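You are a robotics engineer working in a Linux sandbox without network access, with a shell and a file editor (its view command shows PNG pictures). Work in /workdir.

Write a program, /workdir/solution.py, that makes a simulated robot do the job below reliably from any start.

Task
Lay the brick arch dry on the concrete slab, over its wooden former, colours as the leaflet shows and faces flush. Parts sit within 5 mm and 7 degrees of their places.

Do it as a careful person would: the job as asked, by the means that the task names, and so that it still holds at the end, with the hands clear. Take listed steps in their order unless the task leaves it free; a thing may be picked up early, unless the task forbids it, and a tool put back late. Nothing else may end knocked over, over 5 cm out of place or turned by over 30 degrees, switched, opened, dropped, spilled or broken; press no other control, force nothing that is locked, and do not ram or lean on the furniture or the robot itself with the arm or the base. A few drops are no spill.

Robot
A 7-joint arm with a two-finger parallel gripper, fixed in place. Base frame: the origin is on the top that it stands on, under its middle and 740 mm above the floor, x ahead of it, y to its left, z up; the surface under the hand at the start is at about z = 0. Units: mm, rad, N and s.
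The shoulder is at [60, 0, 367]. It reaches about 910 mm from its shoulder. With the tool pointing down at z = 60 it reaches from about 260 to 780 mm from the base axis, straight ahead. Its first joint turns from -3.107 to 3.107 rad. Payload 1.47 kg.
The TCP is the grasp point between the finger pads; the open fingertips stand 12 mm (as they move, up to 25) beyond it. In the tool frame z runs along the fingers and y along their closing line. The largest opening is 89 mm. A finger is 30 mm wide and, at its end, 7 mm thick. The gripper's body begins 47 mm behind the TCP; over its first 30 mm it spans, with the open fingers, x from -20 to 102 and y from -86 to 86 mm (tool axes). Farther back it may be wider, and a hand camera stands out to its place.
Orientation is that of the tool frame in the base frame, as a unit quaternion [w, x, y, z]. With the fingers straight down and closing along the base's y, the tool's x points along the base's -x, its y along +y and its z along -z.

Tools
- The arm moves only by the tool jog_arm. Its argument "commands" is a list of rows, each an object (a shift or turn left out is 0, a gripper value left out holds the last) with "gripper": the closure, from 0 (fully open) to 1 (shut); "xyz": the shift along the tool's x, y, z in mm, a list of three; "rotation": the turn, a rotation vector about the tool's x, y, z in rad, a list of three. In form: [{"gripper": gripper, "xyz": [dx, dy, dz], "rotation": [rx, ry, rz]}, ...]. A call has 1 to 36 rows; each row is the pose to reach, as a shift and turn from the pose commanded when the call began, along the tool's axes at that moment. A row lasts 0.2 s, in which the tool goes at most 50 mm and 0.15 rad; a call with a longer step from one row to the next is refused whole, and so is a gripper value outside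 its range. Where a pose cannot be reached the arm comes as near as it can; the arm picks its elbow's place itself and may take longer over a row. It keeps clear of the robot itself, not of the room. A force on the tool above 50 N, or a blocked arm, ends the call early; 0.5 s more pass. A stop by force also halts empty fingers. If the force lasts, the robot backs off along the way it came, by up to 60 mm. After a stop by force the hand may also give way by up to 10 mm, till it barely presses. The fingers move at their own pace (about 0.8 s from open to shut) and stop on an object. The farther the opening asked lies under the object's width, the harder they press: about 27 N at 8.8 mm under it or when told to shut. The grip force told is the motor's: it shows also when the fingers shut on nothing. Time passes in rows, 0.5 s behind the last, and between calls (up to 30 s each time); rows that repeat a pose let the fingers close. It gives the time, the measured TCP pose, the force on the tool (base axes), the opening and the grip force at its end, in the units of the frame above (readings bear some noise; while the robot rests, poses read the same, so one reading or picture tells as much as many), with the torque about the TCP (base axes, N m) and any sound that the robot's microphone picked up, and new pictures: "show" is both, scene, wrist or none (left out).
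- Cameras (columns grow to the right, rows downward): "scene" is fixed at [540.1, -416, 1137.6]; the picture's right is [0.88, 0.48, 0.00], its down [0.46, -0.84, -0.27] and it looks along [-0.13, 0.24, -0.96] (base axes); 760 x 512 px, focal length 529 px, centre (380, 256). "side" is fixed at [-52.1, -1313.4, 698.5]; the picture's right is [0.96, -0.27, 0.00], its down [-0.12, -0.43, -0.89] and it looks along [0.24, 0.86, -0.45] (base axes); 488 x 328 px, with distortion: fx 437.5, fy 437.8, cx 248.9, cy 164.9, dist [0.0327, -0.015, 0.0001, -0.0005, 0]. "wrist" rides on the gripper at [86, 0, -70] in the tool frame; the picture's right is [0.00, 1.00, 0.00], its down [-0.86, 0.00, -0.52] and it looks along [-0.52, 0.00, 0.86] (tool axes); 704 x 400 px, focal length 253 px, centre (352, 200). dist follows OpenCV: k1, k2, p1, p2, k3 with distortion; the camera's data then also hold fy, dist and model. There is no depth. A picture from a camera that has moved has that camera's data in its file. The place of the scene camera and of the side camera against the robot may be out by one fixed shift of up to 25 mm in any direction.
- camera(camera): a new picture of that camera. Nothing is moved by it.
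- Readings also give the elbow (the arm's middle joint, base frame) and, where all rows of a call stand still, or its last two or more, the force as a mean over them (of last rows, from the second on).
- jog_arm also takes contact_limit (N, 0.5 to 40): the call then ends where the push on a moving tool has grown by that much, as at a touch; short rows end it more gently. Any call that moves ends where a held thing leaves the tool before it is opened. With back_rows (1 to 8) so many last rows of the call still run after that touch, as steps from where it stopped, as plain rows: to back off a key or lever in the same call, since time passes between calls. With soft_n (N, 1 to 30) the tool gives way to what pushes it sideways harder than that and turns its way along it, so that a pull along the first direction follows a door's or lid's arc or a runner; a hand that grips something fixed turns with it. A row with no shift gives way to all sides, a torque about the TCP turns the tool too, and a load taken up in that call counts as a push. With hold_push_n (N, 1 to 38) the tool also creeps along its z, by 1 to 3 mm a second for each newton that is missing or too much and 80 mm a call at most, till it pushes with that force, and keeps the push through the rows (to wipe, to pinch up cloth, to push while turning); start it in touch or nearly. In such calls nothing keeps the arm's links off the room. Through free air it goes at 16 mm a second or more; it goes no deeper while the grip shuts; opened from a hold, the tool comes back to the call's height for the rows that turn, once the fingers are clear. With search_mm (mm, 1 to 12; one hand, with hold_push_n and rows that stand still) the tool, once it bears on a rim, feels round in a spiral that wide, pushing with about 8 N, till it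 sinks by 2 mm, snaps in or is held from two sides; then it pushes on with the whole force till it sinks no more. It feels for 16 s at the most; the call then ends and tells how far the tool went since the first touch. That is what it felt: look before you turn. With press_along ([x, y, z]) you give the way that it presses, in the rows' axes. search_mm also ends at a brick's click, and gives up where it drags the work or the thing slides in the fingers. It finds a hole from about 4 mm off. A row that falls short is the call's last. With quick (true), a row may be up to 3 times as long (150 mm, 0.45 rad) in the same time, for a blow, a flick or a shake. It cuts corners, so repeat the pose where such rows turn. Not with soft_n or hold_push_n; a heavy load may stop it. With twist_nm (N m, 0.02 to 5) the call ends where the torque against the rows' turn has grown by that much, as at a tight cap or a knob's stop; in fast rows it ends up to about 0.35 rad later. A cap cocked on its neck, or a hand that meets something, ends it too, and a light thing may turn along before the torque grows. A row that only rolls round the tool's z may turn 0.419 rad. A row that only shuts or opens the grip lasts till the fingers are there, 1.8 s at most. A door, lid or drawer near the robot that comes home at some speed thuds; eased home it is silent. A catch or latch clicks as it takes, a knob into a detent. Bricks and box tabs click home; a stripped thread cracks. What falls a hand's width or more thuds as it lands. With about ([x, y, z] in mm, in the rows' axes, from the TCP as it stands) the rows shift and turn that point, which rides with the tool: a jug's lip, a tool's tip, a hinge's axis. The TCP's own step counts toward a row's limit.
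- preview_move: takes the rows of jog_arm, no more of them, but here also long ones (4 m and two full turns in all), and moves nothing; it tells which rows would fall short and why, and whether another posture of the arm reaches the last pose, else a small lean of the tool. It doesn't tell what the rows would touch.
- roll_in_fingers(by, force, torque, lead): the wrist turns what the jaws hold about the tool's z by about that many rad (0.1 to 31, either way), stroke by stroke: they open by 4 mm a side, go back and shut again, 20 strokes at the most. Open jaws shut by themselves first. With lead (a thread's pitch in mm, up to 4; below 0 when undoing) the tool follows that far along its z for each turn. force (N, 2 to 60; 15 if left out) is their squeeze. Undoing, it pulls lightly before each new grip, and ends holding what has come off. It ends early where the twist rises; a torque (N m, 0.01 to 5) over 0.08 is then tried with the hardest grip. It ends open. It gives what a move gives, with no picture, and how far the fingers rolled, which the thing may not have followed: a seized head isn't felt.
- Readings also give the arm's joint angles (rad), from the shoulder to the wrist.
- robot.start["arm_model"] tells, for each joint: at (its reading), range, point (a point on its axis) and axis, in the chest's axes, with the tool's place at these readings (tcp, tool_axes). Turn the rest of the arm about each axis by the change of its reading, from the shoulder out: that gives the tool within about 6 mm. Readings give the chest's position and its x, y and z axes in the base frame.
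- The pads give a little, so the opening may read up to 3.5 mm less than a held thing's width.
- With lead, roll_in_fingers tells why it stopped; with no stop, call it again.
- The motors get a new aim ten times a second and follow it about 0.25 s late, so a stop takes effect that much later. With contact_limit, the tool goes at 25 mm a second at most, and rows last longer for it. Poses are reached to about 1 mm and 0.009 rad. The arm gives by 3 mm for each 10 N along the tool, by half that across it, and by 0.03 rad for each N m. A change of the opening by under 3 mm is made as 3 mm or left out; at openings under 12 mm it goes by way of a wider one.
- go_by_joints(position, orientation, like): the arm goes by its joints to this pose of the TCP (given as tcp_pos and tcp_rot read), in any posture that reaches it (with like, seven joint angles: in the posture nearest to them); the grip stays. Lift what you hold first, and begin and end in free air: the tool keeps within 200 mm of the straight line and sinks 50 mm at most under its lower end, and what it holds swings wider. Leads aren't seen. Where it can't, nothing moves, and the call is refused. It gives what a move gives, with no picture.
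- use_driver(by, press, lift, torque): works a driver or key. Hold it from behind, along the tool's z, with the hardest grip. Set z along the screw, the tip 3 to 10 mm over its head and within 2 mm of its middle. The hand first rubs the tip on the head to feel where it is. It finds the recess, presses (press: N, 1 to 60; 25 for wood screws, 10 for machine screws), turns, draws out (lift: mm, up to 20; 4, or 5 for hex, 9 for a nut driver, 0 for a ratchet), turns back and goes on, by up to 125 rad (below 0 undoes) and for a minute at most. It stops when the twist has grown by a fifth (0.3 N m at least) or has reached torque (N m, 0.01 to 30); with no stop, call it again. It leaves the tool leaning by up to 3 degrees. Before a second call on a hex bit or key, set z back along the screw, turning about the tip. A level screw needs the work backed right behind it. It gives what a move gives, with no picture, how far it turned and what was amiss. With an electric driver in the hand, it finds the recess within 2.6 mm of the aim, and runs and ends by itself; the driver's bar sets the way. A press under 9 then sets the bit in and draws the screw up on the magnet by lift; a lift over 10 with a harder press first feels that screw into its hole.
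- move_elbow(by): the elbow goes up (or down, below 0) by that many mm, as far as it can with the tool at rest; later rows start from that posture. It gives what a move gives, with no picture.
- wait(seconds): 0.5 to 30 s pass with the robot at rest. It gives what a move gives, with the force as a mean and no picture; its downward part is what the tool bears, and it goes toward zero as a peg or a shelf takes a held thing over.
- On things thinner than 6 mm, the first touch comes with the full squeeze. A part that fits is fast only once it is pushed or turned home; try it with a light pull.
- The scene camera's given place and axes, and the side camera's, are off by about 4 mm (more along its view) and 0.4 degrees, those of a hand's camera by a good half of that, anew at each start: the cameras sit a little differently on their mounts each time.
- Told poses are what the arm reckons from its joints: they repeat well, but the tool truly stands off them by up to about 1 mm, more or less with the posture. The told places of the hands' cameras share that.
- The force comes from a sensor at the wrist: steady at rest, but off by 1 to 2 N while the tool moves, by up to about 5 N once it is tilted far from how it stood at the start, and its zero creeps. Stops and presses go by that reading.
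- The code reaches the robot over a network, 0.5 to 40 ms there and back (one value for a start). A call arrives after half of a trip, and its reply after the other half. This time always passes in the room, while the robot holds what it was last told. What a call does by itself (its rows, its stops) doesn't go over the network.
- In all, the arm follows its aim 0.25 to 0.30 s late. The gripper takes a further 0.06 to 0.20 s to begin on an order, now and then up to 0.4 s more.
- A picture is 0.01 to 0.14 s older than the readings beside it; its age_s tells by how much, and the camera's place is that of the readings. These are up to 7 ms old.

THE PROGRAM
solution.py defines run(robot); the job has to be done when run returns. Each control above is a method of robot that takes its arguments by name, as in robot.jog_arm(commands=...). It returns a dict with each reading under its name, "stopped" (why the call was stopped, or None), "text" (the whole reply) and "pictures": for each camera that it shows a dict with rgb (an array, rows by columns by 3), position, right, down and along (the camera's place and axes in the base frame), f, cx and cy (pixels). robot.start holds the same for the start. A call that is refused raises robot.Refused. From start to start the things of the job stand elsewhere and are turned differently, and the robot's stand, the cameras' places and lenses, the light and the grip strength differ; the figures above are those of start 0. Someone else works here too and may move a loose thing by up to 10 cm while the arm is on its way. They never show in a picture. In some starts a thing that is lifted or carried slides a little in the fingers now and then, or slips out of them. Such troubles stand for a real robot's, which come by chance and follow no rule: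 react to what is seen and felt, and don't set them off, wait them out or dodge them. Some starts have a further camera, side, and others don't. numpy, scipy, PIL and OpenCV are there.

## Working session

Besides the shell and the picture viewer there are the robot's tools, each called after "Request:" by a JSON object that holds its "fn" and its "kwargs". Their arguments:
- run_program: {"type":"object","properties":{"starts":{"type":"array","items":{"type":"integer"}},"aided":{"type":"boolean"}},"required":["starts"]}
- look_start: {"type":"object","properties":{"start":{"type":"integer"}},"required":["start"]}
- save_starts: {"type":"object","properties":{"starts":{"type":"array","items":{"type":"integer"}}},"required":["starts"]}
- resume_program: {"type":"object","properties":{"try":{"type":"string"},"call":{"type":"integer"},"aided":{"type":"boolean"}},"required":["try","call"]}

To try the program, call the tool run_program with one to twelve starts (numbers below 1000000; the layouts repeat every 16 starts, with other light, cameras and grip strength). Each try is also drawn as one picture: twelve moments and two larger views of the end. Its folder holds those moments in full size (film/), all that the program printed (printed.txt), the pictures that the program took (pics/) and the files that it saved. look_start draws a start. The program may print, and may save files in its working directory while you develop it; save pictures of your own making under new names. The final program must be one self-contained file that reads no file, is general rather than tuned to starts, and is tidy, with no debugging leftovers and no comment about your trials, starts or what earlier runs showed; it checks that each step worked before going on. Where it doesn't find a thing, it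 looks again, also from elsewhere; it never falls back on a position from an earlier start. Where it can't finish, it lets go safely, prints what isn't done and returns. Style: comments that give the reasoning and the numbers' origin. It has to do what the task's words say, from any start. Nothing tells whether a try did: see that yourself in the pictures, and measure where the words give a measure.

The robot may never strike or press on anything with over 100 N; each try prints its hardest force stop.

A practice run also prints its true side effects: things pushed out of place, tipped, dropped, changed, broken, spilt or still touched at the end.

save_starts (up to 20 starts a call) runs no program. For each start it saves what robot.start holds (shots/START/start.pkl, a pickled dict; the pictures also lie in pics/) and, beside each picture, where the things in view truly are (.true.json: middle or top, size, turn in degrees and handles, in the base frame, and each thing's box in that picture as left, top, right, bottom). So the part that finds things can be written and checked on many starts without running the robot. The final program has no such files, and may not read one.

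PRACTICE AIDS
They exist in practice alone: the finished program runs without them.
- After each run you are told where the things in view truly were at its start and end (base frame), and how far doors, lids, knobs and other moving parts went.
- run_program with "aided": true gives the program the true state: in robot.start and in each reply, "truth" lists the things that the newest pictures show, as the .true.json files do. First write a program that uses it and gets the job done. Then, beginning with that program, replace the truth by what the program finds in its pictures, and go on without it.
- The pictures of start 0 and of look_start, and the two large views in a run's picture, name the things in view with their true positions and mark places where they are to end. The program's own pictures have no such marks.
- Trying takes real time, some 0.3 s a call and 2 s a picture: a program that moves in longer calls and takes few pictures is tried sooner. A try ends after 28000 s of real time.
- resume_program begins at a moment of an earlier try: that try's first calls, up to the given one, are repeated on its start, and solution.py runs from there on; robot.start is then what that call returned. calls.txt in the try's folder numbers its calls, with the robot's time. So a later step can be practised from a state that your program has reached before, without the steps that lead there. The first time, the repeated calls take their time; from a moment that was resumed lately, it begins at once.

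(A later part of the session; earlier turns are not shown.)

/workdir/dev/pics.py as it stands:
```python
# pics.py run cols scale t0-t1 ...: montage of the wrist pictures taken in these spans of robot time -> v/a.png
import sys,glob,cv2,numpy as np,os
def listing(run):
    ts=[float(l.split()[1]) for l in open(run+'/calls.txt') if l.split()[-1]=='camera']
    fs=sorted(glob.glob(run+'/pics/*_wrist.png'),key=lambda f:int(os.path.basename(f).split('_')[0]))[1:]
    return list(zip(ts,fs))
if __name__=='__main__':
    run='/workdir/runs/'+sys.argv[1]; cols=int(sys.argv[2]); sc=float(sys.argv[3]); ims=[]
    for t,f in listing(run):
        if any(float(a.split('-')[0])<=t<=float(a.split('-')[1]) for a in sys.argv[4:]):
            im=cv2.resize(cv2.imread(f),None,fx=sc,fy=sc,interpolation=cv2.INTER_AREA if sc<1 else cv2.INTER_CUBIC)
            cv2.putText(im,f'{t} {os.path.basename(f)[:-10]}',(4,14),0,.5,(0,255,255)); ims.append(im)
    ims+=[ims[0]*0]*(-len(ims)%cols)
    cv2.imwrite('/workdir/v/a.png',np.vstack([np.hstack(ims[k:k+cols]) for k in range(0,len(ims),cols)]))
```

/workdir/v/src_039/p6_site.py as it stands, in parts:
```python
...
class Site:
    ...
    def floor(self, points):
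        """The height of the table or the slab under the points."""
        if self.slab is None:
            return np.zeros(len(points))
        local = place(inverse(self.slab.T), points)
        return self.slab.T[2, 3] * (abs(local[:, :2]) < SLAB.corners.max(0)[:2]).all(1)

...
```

Request:
{"fn": "run_program", "kwargs": {"starts": [1533,1600,1601,1602,1603,1604,1605,1606,1607,1608,1609,1610]}}

```text
start 1533: the program ran to its end; ended at 2807 s after 1974 calls; force stops 0; side effects: none; picture: runs/039_start1533/film.png
truly, at the start (base frame, mm): wooden former middle [390.0, -156.0, 87.0], turned -139.0 degrees; red straight brick middle [514.0, -156.0, 15.0], turned 127.0 degrees; red straight brick middle [412.0, 162.0, 15.0], turned 94.0 degrees; beige straight brick middle [448.0, -244.0, 15.0], turned 176.0 degrees; beige straight brick middle [613.0, -31.0, 15.0], turned 88.0 degrees; red straight brick middle [101.0, -417.0, 15.0], turned 127.0 degrees; red straight brick middle [762.0, 407.0, 15.0], turned -73.0 degrees; beige wedge brick middle [210.0, -113.0, 20.0], turned 69.0 degrees; beige wedge brick middle [641.0, 95.0, 20.0], turned 66.0 degrees; red wedge brick middle [146.0, -263.0, 20.0], turned 61.0 degrees; red wedge brick middle [705.0, 331.0, 20.0], turned 43.0 degrees; beige wedge brick middle [307.0, -340.0, 33.0], turned 79.0 degrees; beige wedge brick middle [503.0, 210.0, 33.0], turned 89.0 degrees; red wedge brick middle [533.0, 310.0, 33.0], turned 118.0 degrees; red wedge brick middle [670.0, 212.0, 33.0], turned -80.0 degrees; grey keystone middle [775.0, 199.0, 42.0], turned -136.0 degrees
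truly, at the end (base frame, mm): wooden former middle [436.0, 4.0, 109.0], turned -135.0 degrees; red straight brick middle [350.0, -82.0, 97.0], turned -135.0 degrees; red straight brick middle [348.0, -84.0, 37.0], turned -135.0 degrees; beige straight brick middle [349.0, -83.0, 67.0], turned -135.0 degrees; beige straight brick middle [521.0, 90.0, 67.0], turned 45.0 degrees; red straight brick middle [521.0, 90.0, 37.0], turned -135.0 degrees; red straight brick middle [522.0, 90.0, 97.0], turned -135.0 degrees; beige wedge brick middle [352.0, -79.0, 132.0], turned 45.0 degrees; beige wedge brick middle [489.0, 58.0, 202.0], turned 45.0 degrees; red wedge brick middle [363.0, -69.0, 170.0], turned 45.0 degrees; red wedge brick middle [463.0, 32.0, 223.0], turned 45.0 degrees; beige wedge brick middle [382.0, -50.0, 202.0], turned -135.0 degrees; beige wedge brick middle [518.0, 86.0, 132.0], turned -135.0 degrees; red wedge brick middle [508.0, 76.0, 171.0], turned 45.0 degrees; red wedge brick middle [407.0, -26.0, 222.0], turned 45.0 degrees; grey keystone middle [235.0, -503.0, 25.0], turned -122.0 degrees
The beige straight brick has slipped out of the fingers.
The red straight brick has slipped out of the fingers.
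The grey keystone is no longer where it was on the table.
The grey keystone is no longer where it was on the table.
The grey keystone is no longer where it was on the table.
The grey keystone has slipped out of the fingers.
The grey keystone is no longer where it was on the table.
The grey keystone is no longer where it was on the table.
The grey keystone is no longer where it was on the table.
The grey keystone is no longer where it was on the table.
The grey keystone is no longer where it was on the table.
The grey keystone is no longer where it was on the table.
The grey keystone is no longer where it was on the table.
The grey keystone is no longer where it was on the table.
The grey keystone is no longer where it was on the table.
The grey keystone is no longer where it was on the table.
The grey keystone is no longer where it was on the table.
The grey keystone is no longer where it was on the table.
The grey keystone has slipped out of the fingers.
The red straight brick is no longer where it was on the slab.
The red wedge brick is no longer where it was on the slab.
The red wedge brick is taken off the slab.
The red wedge brick is taken off the slab.
The beige wedge brick is taken off the slab.
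The beige wedge brick is taken off the slab.
The red wedge brick is taken off the slab.
The red wedge brick is taken off the slab.
The beige wedge brick is taken off the slab.
The beige wedge brick has slipped out of the fingers.
The beige wedge brick is taken off the slab.
The red straight brick is taken off the slab.
The beige straight brick is taken off the slab.
The red straight brick is taken off the slab.
The red wedge brick is taken off the slab.
The beige wedge brick is taken off the slab.
The grey keystone has slipped out of the fingers.
Stopped: too many attempts have failed.
Not laid: grey keystone

start 1600: the program ran to its end; ended at 686 s after 483 calls; force stops 0; side effects: none; picture: runs/039_start1600/film.png
truly, at the start (base frame, mm): wooden former middle [22.0, -223.0, 87.0], turned 28.0 degrees; red straight brick middle [421.0, -181.0, 15.0], turned 173.0 degrees; red straight brick middle [549.0, -134.0, 15.0], turned -86.0 degrees; beige straight brick middle [252.0, -405.0, 15.0], turned -64.0 degrees; beige straight brick middle [625.0, -41.0, 15.0], turned 117.0 degrees; red straight brick middle [145.0, -539.0, 15.0], turned 143.0 degrees; red straight brick middle [689.0, 100.0, 15.0], turned 25.0 degrees; beige wedge brick middle [286.0, -284.0, 20.0], turned 14.0 degrees; beige wedge brick middle [585.0, 115.0, 20.0], turned 42.0 degrees; red wedge brick middle [171.0, -319.0, 20.0], turned 50.0 degrees; red wedge brick middle [644.0, 210.0, 20.0], turned 34.0 degrees; beige wedge brick middle [-45.0, -370.0, 33.0], turned -78.0 degrees; beige wedge brick middle [586.0, 306.0, 33.0], turned 108.0 degrees; red wedge brick middle [339.0, 93.0, 33.0], turned 160.0 degrees; red wedge brick middle [408.0, 173.0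, 33.0], turned -48.0 degrees; grey keystone middle [512.0, 153.0, 42.0], turned 148.0 degrees
truly, at the end (base frame, mm): wooden former middle [365.0, -67.0, 109.0], turned -135.0 degrees; red straight brick middle [279.0, -152.0, 37.0], turned 45.0 degrees; red straight brick middle [450.0, 19.0, 37.0], turned 45.0 degrees; beige straight brick middle [278.0, -153.0, 67.0], turned -135.0 degrees; beige straight brick middle [450.0, 19.0, 67.0], turned 45.0 degrees; red straight brick middle [278.0, -153.0, 97.0], turned 45.0 degrees; red straight brick middle [450.0, 19.0, 97.0], turned -135.0 degrees; beige wedge brick middle [282.0, -151.0, 132.0], turned 45.0 degrees; beige wedge brick middle [447.0, 16.0, 132.0], turned 45.0 degrees; red wedge brick middle [292.0, -140.0, 170.0], turned 45.0 degrees; red wedge brick middle [438.0, 6.0, 171.0], turned 45.0 degrees; beige wedge brick middle [311.0, -122.0, 202.0], turned -135.0 degrees; beige wedge brick middle [419.0, -13.0, 202.0], turned -135.0 degrees; red wedge brick middle [393.0, -39.0, 223.0], turned 45.0 degrees; red wedge brick middle [337.0, -97.0, 223.0], turned 45.0 degrees; grey keystone middle [365.0, -68.0, 239.0], turned -135.0 degrees
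The arch is laid.

start 1601: the program ran to its end; ended at 1085 s after 830 calls; force stops 0; side effects: arch wedge3a on the floor; picture: runs/039_start1601/film.png
truly, at the start (base frame, mm): wooden former middle [197.0, -271.0, 87.0], turned 84.0 degrees; red straight brick middle [510.0, 138.0, 15.0], turned -74.0 degrees; red straight brick middle [419.0, 160.0, 15.0], turned -62.0 degrees; beige straight brick middle [458.0, 23.0, 15.0], turned 64.0 degrees; beige straight brick middle [477.0, 393.0, 15.0], turned -82.0 degrees; red straight brick middle [462.0, -167.0, 15.0], turned -68.0 degrees; red straight brick middle [438.0, 256.0, 15.0], turned -33.0 degrees; beige wedge brick middle [315.0, -133.0, 20.0], turned 85.0 degrees; beige wedge brick middle [299.0, 403.0, 20.0], turned 73.0 degrees; red wedge brick middle [302.0, -262.0, 20.0], turned 106.0 degrees; red wedge brick middle [297.0, 510.0, 20.0], turned 57.0 degrees; beige wedge brick middle [476.0, -291.0, 33.0], turned -60.0 degrees; beige wedge brick middle [393.0, 477.0, 33.0], turned 148.0 degrees; red wedge brick middle [197.0, 511.0, 33.0], turned 25.0 degrees; red wedge brick middle [177.0, 424.0, 33.0], turned 84.0 degrees; grey keystone middle [170.0, 337.0, 42.0], turned 73.0 degrees
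truly, at the end (base frame, mm): wooden former middle [305.0, 109.0, 109.0], turned 90.0 degrees; red straight brick middle [304.0, 232.0, 97.0], turned 90.0 degrees; red straight brick middle [305.0, -12.0, 97.0], turned -90.0 degrees; beige straight brick middle [305.0, -12.0, 67.0], turned 90.0 degrees; beige straight brick middle [305.0, 232.0, 67.0], turned 90.0 degrees; red straight brick middle [305.0, -11.0, 37.0], turned 90.0 degrees; red straight brick middle [304.0, 232.0, 37.0], turned 90.0 degrees; beige wedge brick middle [305.0, -8.0, 132.0], turned 90.0 degrees; beige wedge brick middle [305.0, 228.0, 132.0], turned 90.0 degrees; red wedge brick middle [304.0, 7.0, 171.0], turned 90.0 degrees; red wedge brick middle [304.0, 213.0, 170.0], turned 90.0 degrees; beige wedge brick middle [305.0, 33.0, 202.0], turned 90.0 degrees; beige wedge brick middle [305.0, 186.0, 201.0], turned 90.0 degrees; red wedge brick middle [757.0, 345.0, -715.0], turned -178.0 degrees; red wedge brick middle [304.0, 68.0, 222.0], turned 90.0 degrees; grey keystone middle [349.0, -263.0, 42.0], turned -87.0 degrees
The beige wedge brick has slipped out of the fingers.
The grey keystone has slipped out of the fingers.
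The red wedge brick is no longer where it was on the slab.
The grey keystone is taken off the slab.
The beige wedge brick is taken off the slab.
The beige wedge brick has slipped out of the fingers.
The beige wedge brick has slipped out of the fingers.
Stopped: a red wedge brick is nowhere to be seen.
Not laid: red wedge brick, grey keystone

start 1602: the program ran to its end; ended at 724 s after 532 calls; force stops 0; side effects: none; picture: runs/039_start1602/film.png
truly, at the start (base frame, mm): wooden former middle [75.0, -212.0, 87.0], turned -24.0 degrees; red straight brick middle [490.0, 121.0, 15.0], turned -125.0 degrees; red straight brick middle [487.0, 217.0, 15.0], turned -83.0 degrees; beige straight brick middle [491.0, 18.0, 15.0], turned 9.0 degrees; beige straight brick middle [449.0, 325.0, 15.0], turned 105.0 degrees; red straight brick middle [410.0, -100.0, 15.0], turned 153.0 degrees; red straight brick middle [423.0, 420.0, 15.0], turned 108.0 degrees; beige wedge brick middle [220.0, -115.0, 20.0], turned 79.0 degrees; beige wedge brick middle [272.0, 406.0, 20.0], turned 110.0 degrees; red wedge brick middle [320.0, -173.0, 20.0], turned 76.0 degrees; red wedge brick middle [269.0, 534.0, 20.0], turned 58.0 degrees; beige wedge brick middle [402.0, -215.0, 33.0], turned 90.0 degrees; beige wedge brick middle [392.0, 228.0, 33.0], turned -23.0 degrees; red wedge brick middle [177.0, 350.0, 33.0], turned -165.0 degrees; red wedge brick middle [268.0, 714.0, 33.0], turned -152.0 degrees; grey keystone middle [440.0, 601.0, 42.0], turned 54.0 degrees
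truly, at the end (base frame, mm): wooden former middle [305.0, 160.0, 109.0], turned 90.0 degrees; red straight brick middle [305.0, 38.0, 37.0], turned -90.0 degrees; red straight brick middle [306.0, 279.0, 97.0], turned 91.0 degrees; beige straight brick middle [306.0, 38.0, 67.0], turned -90.0 degrees; beige straight brick middle [306.0, 281.0, 67.0], turned 90.0 degrees; red straight brick middle [306.0, 39.0, 97.0], turned 90.0 degrees; red straight brick middle [305.0, 282.0, 37.0], turned 90.0 degrees; beige wedge brick middle [306.0, 236.0, 202.0], turned -90.0 degrees; beige wedge brick middle [305.0, 43.0, 132.0], turned -90.0 degrees; red wedge brick middle [307.0, 118.0, 222.0], turned 90.0 degrees; red wedge brick middle [306.0, 56.0, 171.0], turned -90.0 degrees; beige wedge brick middle [306.0, 83.0, 202.0], turned -90.0 degrees; beige wedge brick middle [305.0, 276.0, 132.0], turned -90.0 degrees; red wedge brick middle [305.0, 263.0, 171.0], turned -90.0 degrees; red wedge brick middle [306.0, 201.0, 222.0], turned -90.0 degrees; grey keystone middle [306.0, 161.0, 239.0], turned 90.0 degrees
The beige straight brick is no longer where it was on the table.
The beige straight brick is no longer where it was on the table.
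The arch is laid.

start 1603: the program ran to its end; ended at 718 s after 512 calls; force stops 0; side effects: none; picture: runs/039_start1603/film.png
truly, at the start (base frame, mm): wooden former middle [163.0, -195.0, 87.0], turned 40.0 degrees; red straight brick middle [445.0, -152.0, 15.0], turned -48.0 degrees; red straight brick middle [509.0, -49.0, 15.0], turned -141.0 degrees; beige straight brick middle [433.0, -270.0, 15.0], turned 156.0 degrees; beige straight brick middle [650.0, 54.0, 15.0], turned 151.0 degrees; red straight brick middle [298.0, -279.0, 15.0], turned -135.0 degrees; red straight brick middle [615.0, -103.0, 15.0], turned 47.0 degrees; beige wedge brick middle [258.0, -204.0, 20.0], turned 43.0 degrees; beige wedge brick middle [564.0, 215.0, 20.0], turned 78.0 degrees; red wedge brick middle [201.0, -329.0, 20.0], turned 30.0 degrees; red wedge brick middle [674.0, 260.0, 20.0], turned 37.0 degrees; beige wedge brick middle [280.0, -409.0, 33.0], turned -19.0 degrees; beige wedge brick middle [797.0, 203.0, 33.0], turned 48.0 degrees; red wedge brick middle [330.0, 119.0, 33.0], turned -55.0 degrees; red wedge brick middle [384.0, 195.0, 33.0], turned 142.0 degrees; grey keystone middle [793.0, 87.0, 42.0], turned -114.0 degrees
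truly, at the end (base frame, mm): wooden former middle [434.0, 4.0, 109.0], turned 45.0 degrees; red straight brick middle [349.0, -83.0, 37.0], turned -135.0 degrees; red straight brick middle [521.0, 89.0, 97.0], turned 45.0 degrees; beige straight brick middle [348.0, -82.0, 67.0], turned -135.0 degrees; beige straight brick middle [521.0, 89.0, 67.0], turned 45.0 degrees; red straight brick middle [349.0, -83.0, 97.0], turned -135.0 degrees; red straight brick middle [521.0, 89.0, 37.0], turned -135.0 degrees; beige wedge brick middle [352.0, -80.0, 132.0], turned 45.0 degrees; beige wedge brick middle [518.0, 86.0, 132.0], turned 45.0 degrees; red wedge brick middle [362.0, -69.0, 170.0], turned 45.0 degrees; red wedge brick middle [507.0, 76.0, 170.0], turned 45.0 degrees; beige wedge brick middle [381.0, -52.0, 202.0], turned 45.0 degrees; beige wedge brick middle [488.0, 58.0, 202.0], turned 45.0 degrees; red wedge brick middle [406.0, -27.0, 222.0], turned 45.0 degrees; red wedge brick middle [464.0, 33.0, 222.0], turned 45.0 degrees; grey keystone middle [435.0, 1.0, 239.0], turned -135.0 degrees
A grasp has come to nothing.
The red straight brick is no longer where it was on the table.
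The arch is laid.

start 1604: the program ran to its end; ended at 776 s after 565 calls; force stops 0; side effects: none; picture: runs/039_start1604/film.png
truly, at the start (base frame, mm): wooden former middle [211.0, -198.0, 50.0], turned 43.0 degrees; red straight brick middle [575.0, -74.0, 15.0], turned 51.0 degrees; red straight brick middle [430.0, -204.0, 15.0], turned 103.0 degrees; beige straight brick middle [312.0, 64.0, 15.0], turned 45.0 degrees; beige straight brick middle [697.0, -11.0, 15.0], turned 131.0 degrees; red straight brick middle [196.0, -366.0, 15.0], turned -148.0 degrees; red straight brick middle [758.0, 70.0, 15.0], turned -2.0 degrees; beige wedge brick middle [304.0, -231.0, 20.0], turned 57.0 degrees; beige wedge brick middle [587.0, 222.0, 20.0], turned 50.0 degrees; red wedge brick middle [143.0, -305.0, 20.0], turned 48.0 degrees; red wedge brick middle [688.0, 334.0, 20.0], turned 60.0 degrees; beige wedge brick middle [260.0, -446.0, 33.0], turned 172.0 degrees; beige wedge brick middle [695.0, 150.0, 33.0], turned 12.0 degrees; red wedge brick middle [529.0, 306.0, 33.0], turned -148.0 degrees; red wedge brick middle [318.0, 177.0, 33.0], turned 176.0 degrees; grey keystone middle [696.0, 468.0, 42.0], turned -47.0 degrees
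truly, at the end (base frame, mm): wooden former middle [435.0, 4.0, 109.0], turned -135.0 degrees; red straight brick middle [522.0, 90.0, 97.0], turned 45.0 degrees; red straight brick middle [350.0, -83.0, 37.0], turned 45.0 degrees; beige straight brick middle [349.0, -82.0, 67.0], turned -135.0 degrees; beige straight brick middle [521.0, 90.0, 67.0], turned -135.0 degrees; red straight brick middle [350.0, -82.0, 97.0], turned -135.0 degrees; red straight brick middle [522.0, 90.0, 37.0], turned -135.0 degrees; beige wedge brick middle [353.0, -80.0, 132.0], turned 45.0 degrees; beige wedge brick middle [518.0, 86.0, 132.0], turned 45.0 degrees; red wedge brick middle [362.0, -69.0, 170.0], turned 45.0 degrees; red wedge brick middle [406.0, -26.0, 222.0], turned -135.0 degrees; beige wedge brick middle [382.0, -51.0, 202.0], turned -135.0 degrees; beige wedge brick middle [490.0, 58.0, 201.0], turned -135.0 degrees; red wedge brick middle [465.0, 33.0, 222.0], turned -135.0 degrees; red wedge brick middle [510.0, 77.0, 171.0], turned -135.0 degrees; grey keystone middle [437.0, 5.0, 239.0], turned -135.0 degrees
The grey keystone has slipped out of the fingers.
The arch is laid.

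start 1605: the program ran to its end; ended at 728 s after 522 calls; force stops 0; side effects: none; picture: runs/039_start1605/film.png
truly, at the start (base frame, mm): wooden former middle [67.0, -205.0, 87.0], turned 38.0 degrees; red straight brick middle [703.0, -6.0, 15.0], turned 172.0 degrees; red straight brick middle [370.0, -282.0, 15.0], turned 53.0 degrees; beige straight brick middle [509.0, -174.0, 15.0], turned -111.0 degrees; beige straight brick middle [593.0, -97.0, 15.0], turned 159.0 degrees; red straight brick middle [278.0, -383.0, 15.0], turned 179.0 degrees; red straight brick middle [351.0, 104.0, 15.0], turned 83.0 degrees; beige wedge brick middle [195.0, -249.0, 20.0], turned 37.0 degrees; beige wedge brick middle [521.0, 124.0, 20.0], turned 15.0 degrees; red wedge brick middle [77.0, -346.0, 20.0], turned 80.0 degrees; red wedge brick middle [608.0, 243.0, 20.0], turned 72.0 degrees; beige wedge brick middle [196.0, -465.0, 33.0], turned 109.0 degrees; beige wedge brick middle [802.0, 172.0, 33.0], turned 89.0 degrees; red wedge brick middle [762.0, 320.0, 33.0], turned 113.0 degrees; red wedge brick middle [682.0, 106.0, 33.0], turned -48.0 degrees; grey keystone middle [566.0, 18.0, 42.0], turned 151.0 degrees
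truly, at the end (base frame, mm): wooden former middle [365.0, -67.0, 109.0], turned -135.0 degrees; red straight brick middle [451.0, 18.0, 97.0], turned -135.0 degrees; red straight brick middle [278.0, -154.0, 37.0], turned 45.0 degrees; beige straight brick middle [278.0, -154.0, 67.0], turned -135.0 degrees; beige straight brick middle [450.0, 19.0, 67.0], turned -135.0 degrees; red straight brick middle [278.0, -153.0, 97.0], turned -135.0 degrees; red straight brick middle [451.0, 19.0, 37.0], turned 45.0 degrees; beige wedge brick middle [448.0, 15.0, 132.0], turned -135.0 degrees; beige wedge brick middle [419.0, -13.0, 202.0], turned 45.0 degrees; red wedge brick middle [293.0, -140.0, 170.0], turned 45.0 degrees; red wedge brick middle [437.0, 5.0, 171.0], turned 45.0 degrees; beige wedge brick middle [281.0, -151.0, 132.0], turned 45.0 degrees; beige wedge brick middle [311.0, -122.0, 202.0], turned 45.0 degrees; red wedge brick middle [337.0, -96.0, 223.0], turned 45.0 degrees; red wedge brick middle [393.0, -39.0, 223.0], turned -135.0 degrees; grey keystone middle [366.0, -68.0, 239.0], turned -135.0 degrees
The arch is laid.

start 1606: the program ran to its end; ended at 682 s after 492 calls; force stops 0; side effects: none; picture: runs/039_start1606/film.png
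truly, at the start (base frame, mm): wooden former middle [151.0, -215.0, 87.0], turned 73.0 degrees; red straight brick middle [450.0, 85.0, 15.0], turned -147.0 degrees; red straight brick middle [416.0, 173.0, 15.0], turned -12.0 degrees; beige straight brick middle [421.0, -10.0, 15.0], turned -169.0 degrees; beige straight brick middle [487.0, 276.0, 15.0], turned 98.0 degrees; red straight brick middle [424.0, -169.0, 15.0], turned 104.0 degrees; red straight brick middle [327.0, 589.0, 15.0], turned -74.0 degrees; beige wedge brick middle [285.0, -134.0, 20.0], turned 84.0 degrees; beige wedge brick middle [300.0, 378.0, 20.0], turned 53.0 degrees; red wedge brick middle [316.0, -242.0, 20.0], turned 71.0 degrees; red wedge brick middle [299.0, 487.0, 20.0], turned 97.0 degrees; beige wedge brick middle [463.0, -291.0, 33.0], turned 132.0 degrees; beige wedge brick middle [449.0, 382.0, 33.0], turned -76.0 degrees; red wedge brick middle [458.0, 523.0, 33.0], turned 5.0 degrees; red wedge brick middle [211.0, 484.0, 33.0], turned -69.0 degrees; grey keystone middle [172.0, 632.0, 42.0], turned -32.0 degrees
truly, at the end (base frame, mm): wooden former middle [305.0, 109.0, 109.0], turned 90.0 degrees; red straight brick middle [306.0, -12.0, 37.0], turned 90.0 degrees; red straight brick middle [305.0, 232.0, 37.0], turned 89.0 degrees; beige straight brick middle [306.0, -11.0, 67.0], turned -90.0 degrees; beige straight brick middle [305.0, 232.0, 67.0], turned -90.0 degrees; red straight brick middle [306.0, -11.0, 97.0], turned -90.0 degrees; red straight brick middle [305.0, 231.0, 97.0], turned 90.0 degrees; beige wedge brick middle [306.0, -7.0, 132.0], turned 90.0 degrees; beige wedge brick middle [306.0, 228.0, 132.0], turned 90.0 degrees; red wedge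 brick middle [306.0, 7.0, 171.0], turned 90.0 degrees; red wedge brick middle [305.0, 151.0, 222.0], turned 90.0 degrees; beige wedge brick middle [306.0, 33.0, 202.0], turned -90.0 degrees; beige wedge brick middle [305.0, 186.0, 201.0], turned 90.0 degrees; red wedge brick middle [305.0, 68.0, 223.0], turned 90.0 degrees; red wedge brick middle [305.0, 212.0, 170.0], turned 90.0 degrees; grey keystone middle [306.0, 109.0, 239.0], turned -90.0 degrees
The arch is laid.

start 1607: the program ran to its end; ended at 768 s after 557 calls; force stops 0; side effects: none; picture: runs/039_start1607/film.png
truly, at the start (base frame, mm): wooden former middle [194.0, -248.0, 87.0], turned -73.0 degrees; red straight brick middle [204.0, 213.0, 15.0], turned -166.0 degrees; red straight brick middle [103.0, 252.0, 15.0], turned -167.0 degrees; beige straight brick middle [436.0, 147.0, 15.0], turned -103.0 degrees; beige straight brick middle [423.0, 616.0, 15.0], turned 26.0 degrees; red straight brick middle [477.0, -47.0, 15.0], turned 173.0 degrees; red straight brick middle [205.0, 458.0, 15.0], turned -69.0 degrees; beige wedge brick middle [257.0, -60.0, 20.0], turned 106.0 degrees; beige wedge brick middle [435.0, 388.0, 20.0], turned 69.0 degrees; red wedge brick middle [416.0, -200.0, 20.0], turned 94.0 degrees; red wedge brick middle [331.0, 578.0, 20.0], turned 91.0 degrees; beige wedge brick middle [384.0, -76.0, 33.0], turned 106.0 degrees; beige wedge brick middle [354.0, 411.0, 33.0], turned -98.0 degrees; red wedge brick middle [404.0, 490.0, 33.0], turned 86.0 degrees; red wedge brick middle [494.0, 498.0, 33.0], turned -111.0 degrees; grey keystone middle [396.0, 713.0, 42.0], turned 2.0 degrees
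truly, at the end (base frame, mm): wooden former middle [306.0, 210.0, 109.0], turned 90.0 degrees; red straight brick middle [305.0, 88.0, 97.0], turned -90.0 degrees; red straight brick middle [306.0, 331.0, 97.0], turned -90.0 degrees; beige straight brick middle [305.0, 89.0, 67.0], turned 90.0 degrees; beige straight brick middle [305.0, 331.0, 67.0], turned -90.0 degrees; red straight brick middle [305.0, 89.0, 37.0], turned 90.0 degrees; red straight brick middle [305.0, 331.0, 37.0], turned 90.0 degrees; beige wedge brick middle [305.0, 329.0, 132.0], turned -90.0 degrees; beige wedge brick middle [306.0, 133.0, 202.0], turned -90.0 degrees; red wedge brick middle [306.0, 107.0, 170.0], turned 90.0 degrees; red wedge brick middle [307.0, 313.0, 170.0], turned 90.0 degrees; beige wedge brick middle [305.0, 92.0, 132.0], turned -90.0 degrees; beige wedge brick middle [306.0, 287.0, 201.0], turned 90.0 degrees; red wedge brick middle [305.0, 251.0, 222.0], turned 90.0 degrees; red wedge brick middle [305.0, 168.0, 222.0], turned -90.0 degrees; grey keystone middle [305.0, 209.0, 239.0], turned -89.0 degrees
The arch is laid.

start 1608: the program ran to its end; ended at 767 s after 540 calls; force stops 0; side effects: none; picture: runs/039_start1608/film.png
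truly, at the start (base frame, mm): wooden former middle [216.0, -206.0, 87.0], turned -92.0 degrees; red straight brick middle [471.0, 183.0, 15.0], turned 99.0 degrees; red straight brick middle [453.0, 332.0, 15.0], turned 78.0 degrees; beige straight brick middle [420.0, 34.0, 15.0], turned 173.0 degrees; beige straight brick middle [506.0, 685.0, 15.0], turned 96.0 degrees; red straight brick middle [452.0, -105.0, 15.0], turned 129.0 degrees; red straight brick middle [210.0, 472.0, 15.0], turned 21.0 degrees; beige wedge brick middle [206.0, 33.0, 20.0], turned 84.0 degrees; beige wedge brick middle [349.0, 489.0, 20.0], turned 54.0 degrees; red wedge brick middle [322.0, -122.0, 20.0], turned 102.0 degrees; red wedge brick middle [373.0, 608.0, 20.0], turned 92.0 degrees; beige wedge brick middle [392.0, 114.0, 33.0], turned 21.0 degrees; beige wedge brick middle [454.0, 502.0, 33.0], turned -123.0 degrees; red wedge brick middle [154.0, 265.0, 33.0], turned 78.0 degrees; red wedge brick middle [412.0, 726.0, 33.0], turned -172.0 degrees; grey keystone middle [213.0, 615.0, 42.0], turned 98.0 degrees
truly, at the end (base frame, mm): wooden former middle [306.0, 211.0, 109.0], turned -90.0 degrees; red straight brick middle [305.0, 90.0, 37.0], turned -90.0 degrees; red straight brick middle [306.0, 332.0, 37.0], turned -90.0 degrees; beige straight brick middle [305.0, 89.0, 67.0], turned 90.0 degrees; beige straight brick middle [305.0, 331.0, 67.0], turned -90.0 degrees; red straight brick middle [305.0, 89.0, 97.0], turned -90.0 degrees; red straight brick middle [305.0, 332.0, 97.0], turned 90.0 degrees; beige wedge brick middle [306.0, 92.0, 132.0], turned 90.0 degrees; beige wedge brick middle [305.0, 328.0, 132.0], turned 90.0 degrees; red wedge brick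 middle [305.0, 108.0, 170.0], turned 90.0 degrees; red wedge brick middle [306.0, 313.0, 170.0], turned 90.0 degrees; beige wedge brick middle [306.0, 134.0, 202.0], turned 90.0 degrees; beige wedge brick middle [306.0, 287.0, 202.0], turned -90.0 degrees; red wedge brick middle [306.0, 252.0, 222.0], turned -90.0 degrees; red wedge brick middle [306.0, 170.0, 223.0], turned -90.0 degrees; grey keystone middle [306.0, 212.0, 239.0], turned 90.0 degrees
The arch is laid.

start 1609: the program ran to its end; ended at 1239 s after 934 calls; force stops 0; side effects: none; picture: runs/039_start1609/film.png
truly, at the start (base frame, mm): wooden former middle [110.0, -314.0, 87.0], turned 90.0 degrees; red straight brick middle [437.0, 66.0, 15.0], turned -85.0 degrees; red straight brick middle [441.0, 183.0, 15.0], turned -20.0 degrees; beige straight brick middle [442.0, -33.0, 15.0], turned -21.0 degrees; beige straight brick middle [382.0, 435.0, 15.0], turned 54.0 degrees; red straight brick middle [425.0, -164.0, 15.0], turned 128.0 degrees; red straight brick middle [475.0, 426.0, 15.0], turned 3.0 degrees; beige wedge brick middle [340.0, -138.0, 20.0], turned 89.0 degrees; beige wedge brick middle [392.0, 319.0, 20.0], turned 60.0 degrees; red wedge brick middle [210.0, -308.0, 20.0], turned 94.0 degrees; red wedge brick middle [368.0, 541.0, 20.0], turned 97.0 degrees; beige wedge brick middle [517.0, -163.0, 33.0], turned -77.0 degrees; beige wedge brick middle [449.0, 628.0, 33.0], turned -73.0 degrees; red wedge brick middle [229.0, 553.0, 33.0], turned -130.0 degrees; red wedge brick middle [189.0, 353.0, 33.0], turned -36.0 degrees; grey keystone middle [246.0, 458.0, 42.0], turned 151.0 degrees
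truly, at the end (base frame, mm): wooden former middle [305.0, 110.0, 109.0], turned -90.0 degrees; red straight brick middle [305.0, -12.0, 37.0], turned -90.0 degrees; red straight brick middle [306.0, 231.0, 37.0], turned -90.0 degrees; beige straight brick middle [304.0, -12.0, 67.0], turned -90.0 degrees; beige straight brick middle [305.0, 232.0, 67.0], turned 90.0 degrees; red straight brick middle [305.0, -12.0, 97.0], turned -90.0 degrees; red straight brick middle [306.0, 232.0, 97.0], turned -90.0 degrees; beige wedge brick middle [305.0, -9.0, 132.0], turned 90.0 degrees; beige wedge brick middle [306.0, 228.0, 132.0], turned 90.0 degrees; red wedge brick middle [305.0, 7.0, 170.0], turned 90.0 degrees; red wedge brick middle [306.0, 214.0, 171.0], turned 90.0 degrees; beige wedge brick middle [306.0, 33.0, 201.0], turned 90.0 degrees; beige wedge brick middle [306.0, 187.0, 201.0], turned 90.0 degrees; red wedge brick middle [304.0, 68.0, 222.0], turned -90.0 degrees; red wedge brick middle [305.0, 152.0, 222.0], turned 90.0 degrees; grey keystone middle [305.0, 112.0, 239.0], turned -90.0 degrees
A grasp has come to nothing.
The red straight brick is no longer where it was on the table.
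The beige wedge brick has slipped out of the fingers.
The grey keystone has slipped out of the fingers.
The grey keystone is taken off the slab.
The red wedge brick is taken off the slab.
The red wedge brick has slipped out of the fingers.
The red wedge brick is taken off the slab.
The beige wedge brick is taken off the slab.
The red wedge brick is taken off the slab.
The beige wedge brick is taken off the slab.
The arch is laid.

start 1610: the program ran to its end; ended at 727 s after 517 calls; force stops 0; side effects: none; picture: runs/039_start1610/film.png
truly, at the start (base frame, mm): wooden former middle [84.0, -223.0, 87.0], turned 38.0 degrees; red straight brick middle [395.0, -181.0, 15.0], turned 108.0 degrees; red straight brick middle [357.0, 86.0, 15.0], turned 131.0 degrees; beige straight brick middle [541.0, -124.0, 15.0], turned 127.0 degrees; beige straight brick middle [350.0, -328.0, 15.0], turned 174.0 degrees; red straight brick middle [199.0, -397.0, 15.0], turned 168.0 degrees; red straight brick middle [668.0, -35.0, 15.0], turned -16.0 degrees; beige wedge brick middle [218.0, -279.0, 20.0], turned 32.0 degrees; beige wedge brick middle [489.0, 197.0, 20.0], turned 61.0 degrees; red wedge brick middle [113.0, -351.0, 20.0], turned 65.0 degrees; red wedge brick middle [722.0, 147.0, 20.0], turned 30.0 degrees; beige wedge brick middle [156.0, -505.0, 33.0], turned 162.0 degrees; beige wedge brick middle [794.0, 95.0, 33.0], turned -171.0 degrees; red wedge brick middle [554.0, 99.0, 33.0], turned -158.0 degrees; red wedge brick middle [567.0, 288.0, 33.0], turned 68.0 degrees; grey keystone middle [711.0, 256.0, 42.0], turned -53.0 degrees
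truly, at the end (base frame, mm): wooden former middle [364.0, -67.0, 109.0], turned -135.0 degrees; red straight brick middle [279.0, -153.0, 37.0], turned 45.0 degrees; red straight brick middle [450.0, 19.0, 97.0], turned 45.0 degrees; beige straight brick middle [450.0, 19.0, 67.0], turned -135.0 degrees; beige straight brick middle [278.0, -153.0, 67.0], turned 45.0 degrees; red straight brick middle [279.0, -153.0, 97.0], turned -135.0 degrees; red straight brick middle [450.0, 18.0, 37.0], turned -135.0 degrees; beige wedge brick middle [281.0, -150.0, 132.0], turned 45.0 degrees; beige wedge brick middle [448.0, 17.0, 132.0], turned 45.0 degrees; red wedge brick middle [292.0, -140.0, 170.0], turned 45.0 degrees; red wedge brick middle [336.0, -96.0, 223.0], turned -135.0 degrees; beige wedge brick middle [310.0, -122.0, 202.0], turned -135.0 degrees; beige wedge brick middle [418.0, -13.0, 201.0], turned -135.0 degrees; red wedge brick middle [437.0, 5.0, 170.0], turned 45.0 degrees; red wedge brick middle [394.0, -38.0, 222.0], turned -135.0 degrees; grey keystone middle [365.0, -68.0, 239.0], turned 45.0 degrees
A grasp has come to nothing.
The beige straight brick is no longer where it was on the table.
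The arch is laid.
```

```bash
cd /workdir
awk '$NF=="camera" && $2>640 && $2<1150{printf "%s ",$2}' runs/039_start1533/calls.txt; echo; python3 dev/pics.py 039_start1533 5 0.48 735-900
```

```text
645.1 653.9 668.6 671.4 673.2 680.0 683.8 700.9 702.6 704.4 710.8 720.0 735.1 738.0 739.9 744.2 745.3 747.2 749.0 755.3 759.8 764.5 767.4 769.1 772.4 775.2 777.5 780.7 787.7 794.0 799.8 803.4 810.6 830.6 839.6 843.0 852.7 868.9 881.0 903.3 917.7 922.3 936.5 948.4 963.0 966.5 969.7 973.3 976.8 979.8 994.7 998.9 1001.7 1006.0 1009.5 1013.2 1029.0 1033.6 1035.7 1039.1 1042.6 1044.8 1060.6 1065.2 1067.3 1070.8 1074.2 1078.2 1094.1 1097.3 1101.1 1106.3 1109.8 1111.8 1129.0 1132.8 1136.7 1140.9 1144.4 1146.4 
```

View /workdir/v/a.png

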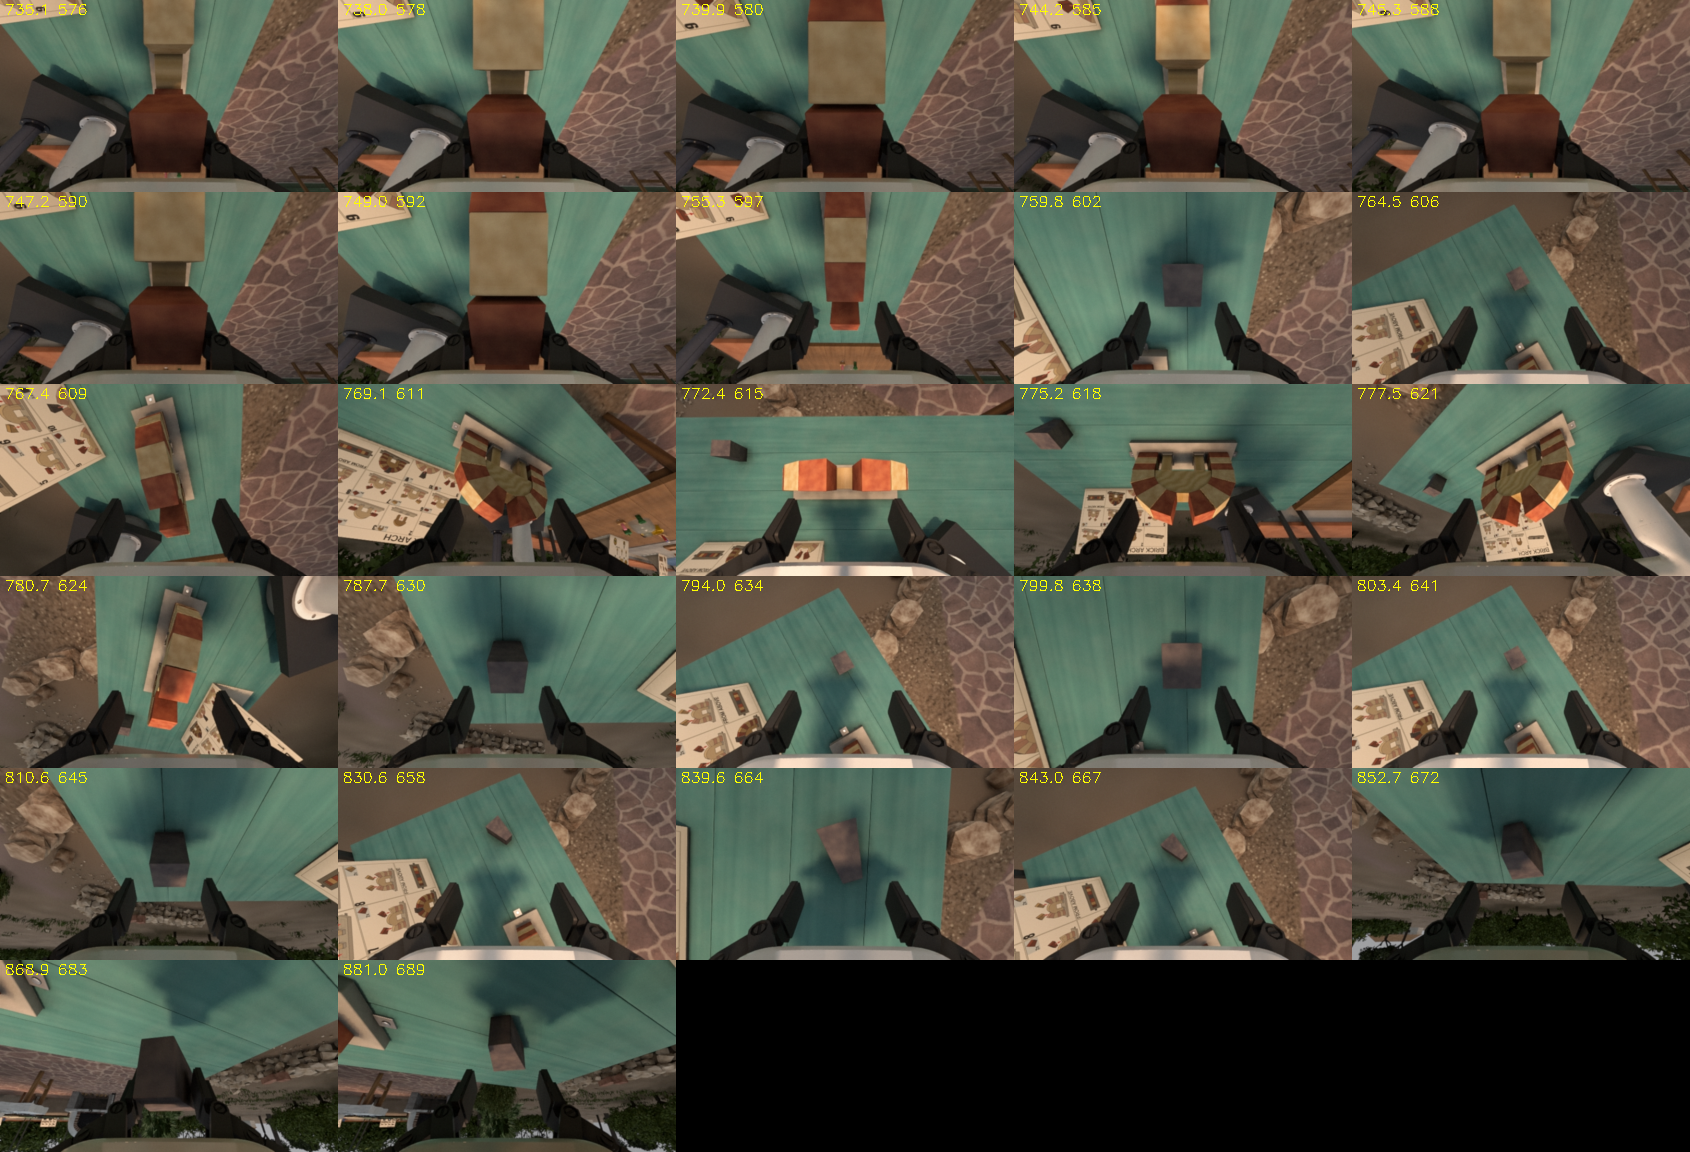

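```bash
cd /workdir && cmp solution.py v/final_039.py && echo same && wc -l src/*.py && ls dev | tr '\n' ' '
```

```text
same
   117 src/p0_head.py
    67 src/p1_arm.py
   208 src/p2_parts.py
   536 src/p3_vision.py
   120 src/p4_motion.py
   415 src/p5_plan.py
   443 src/p6_site.py
   422 src/p7_work.py
  2328 total
carry.py cm.py col.py devhead.py drops.py e1.py e10.py e11.py e12.py e13.py e14.py e15.py e16.py e17.py e18.py e19.py e2.py e20.py e21.py e22.py e23.py e24.py e25.py e26.py e27.py e28.py e29.py e3.py e30.py e33.py e34.py e35.py e4.py e5.py e6.py e7.py e8.py e9.py ed.py exp1.py fz.py hand.py hue.py hue2.py hue3.py hue4.py hue5.py inject.py inject2.py it.py it2.py kin0.py m1.py m2.py m3.py meas.py mkheld.py mont.py ov.py pics.py pt.py rt.py sol32.py soldev.py solnew.py solold.py summ.py survey_run.py t.py t1.py t10.py t11.py t12.py t13.py t14.py t14b.py t15.py t16.py t17.py t18.py t19.py t2.py t20.py t21.py t22.py t23.py t24.py t25.py t26.py t27.py t3.py t30.py t31.py t32.py t33.py t34.py t35.py t36.py t37.py t38.py t39.py t4.py t40.py t41.py t42.py t43.py t44.py t45.py t46.py t47.py t48.py t49.py t5.py t50.py t51.py t52.py t53.py t6.py t7.py t8.py t9.py th.py th2.py unused.py vt.py vt2.py w7.py why.py x.npy 
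```

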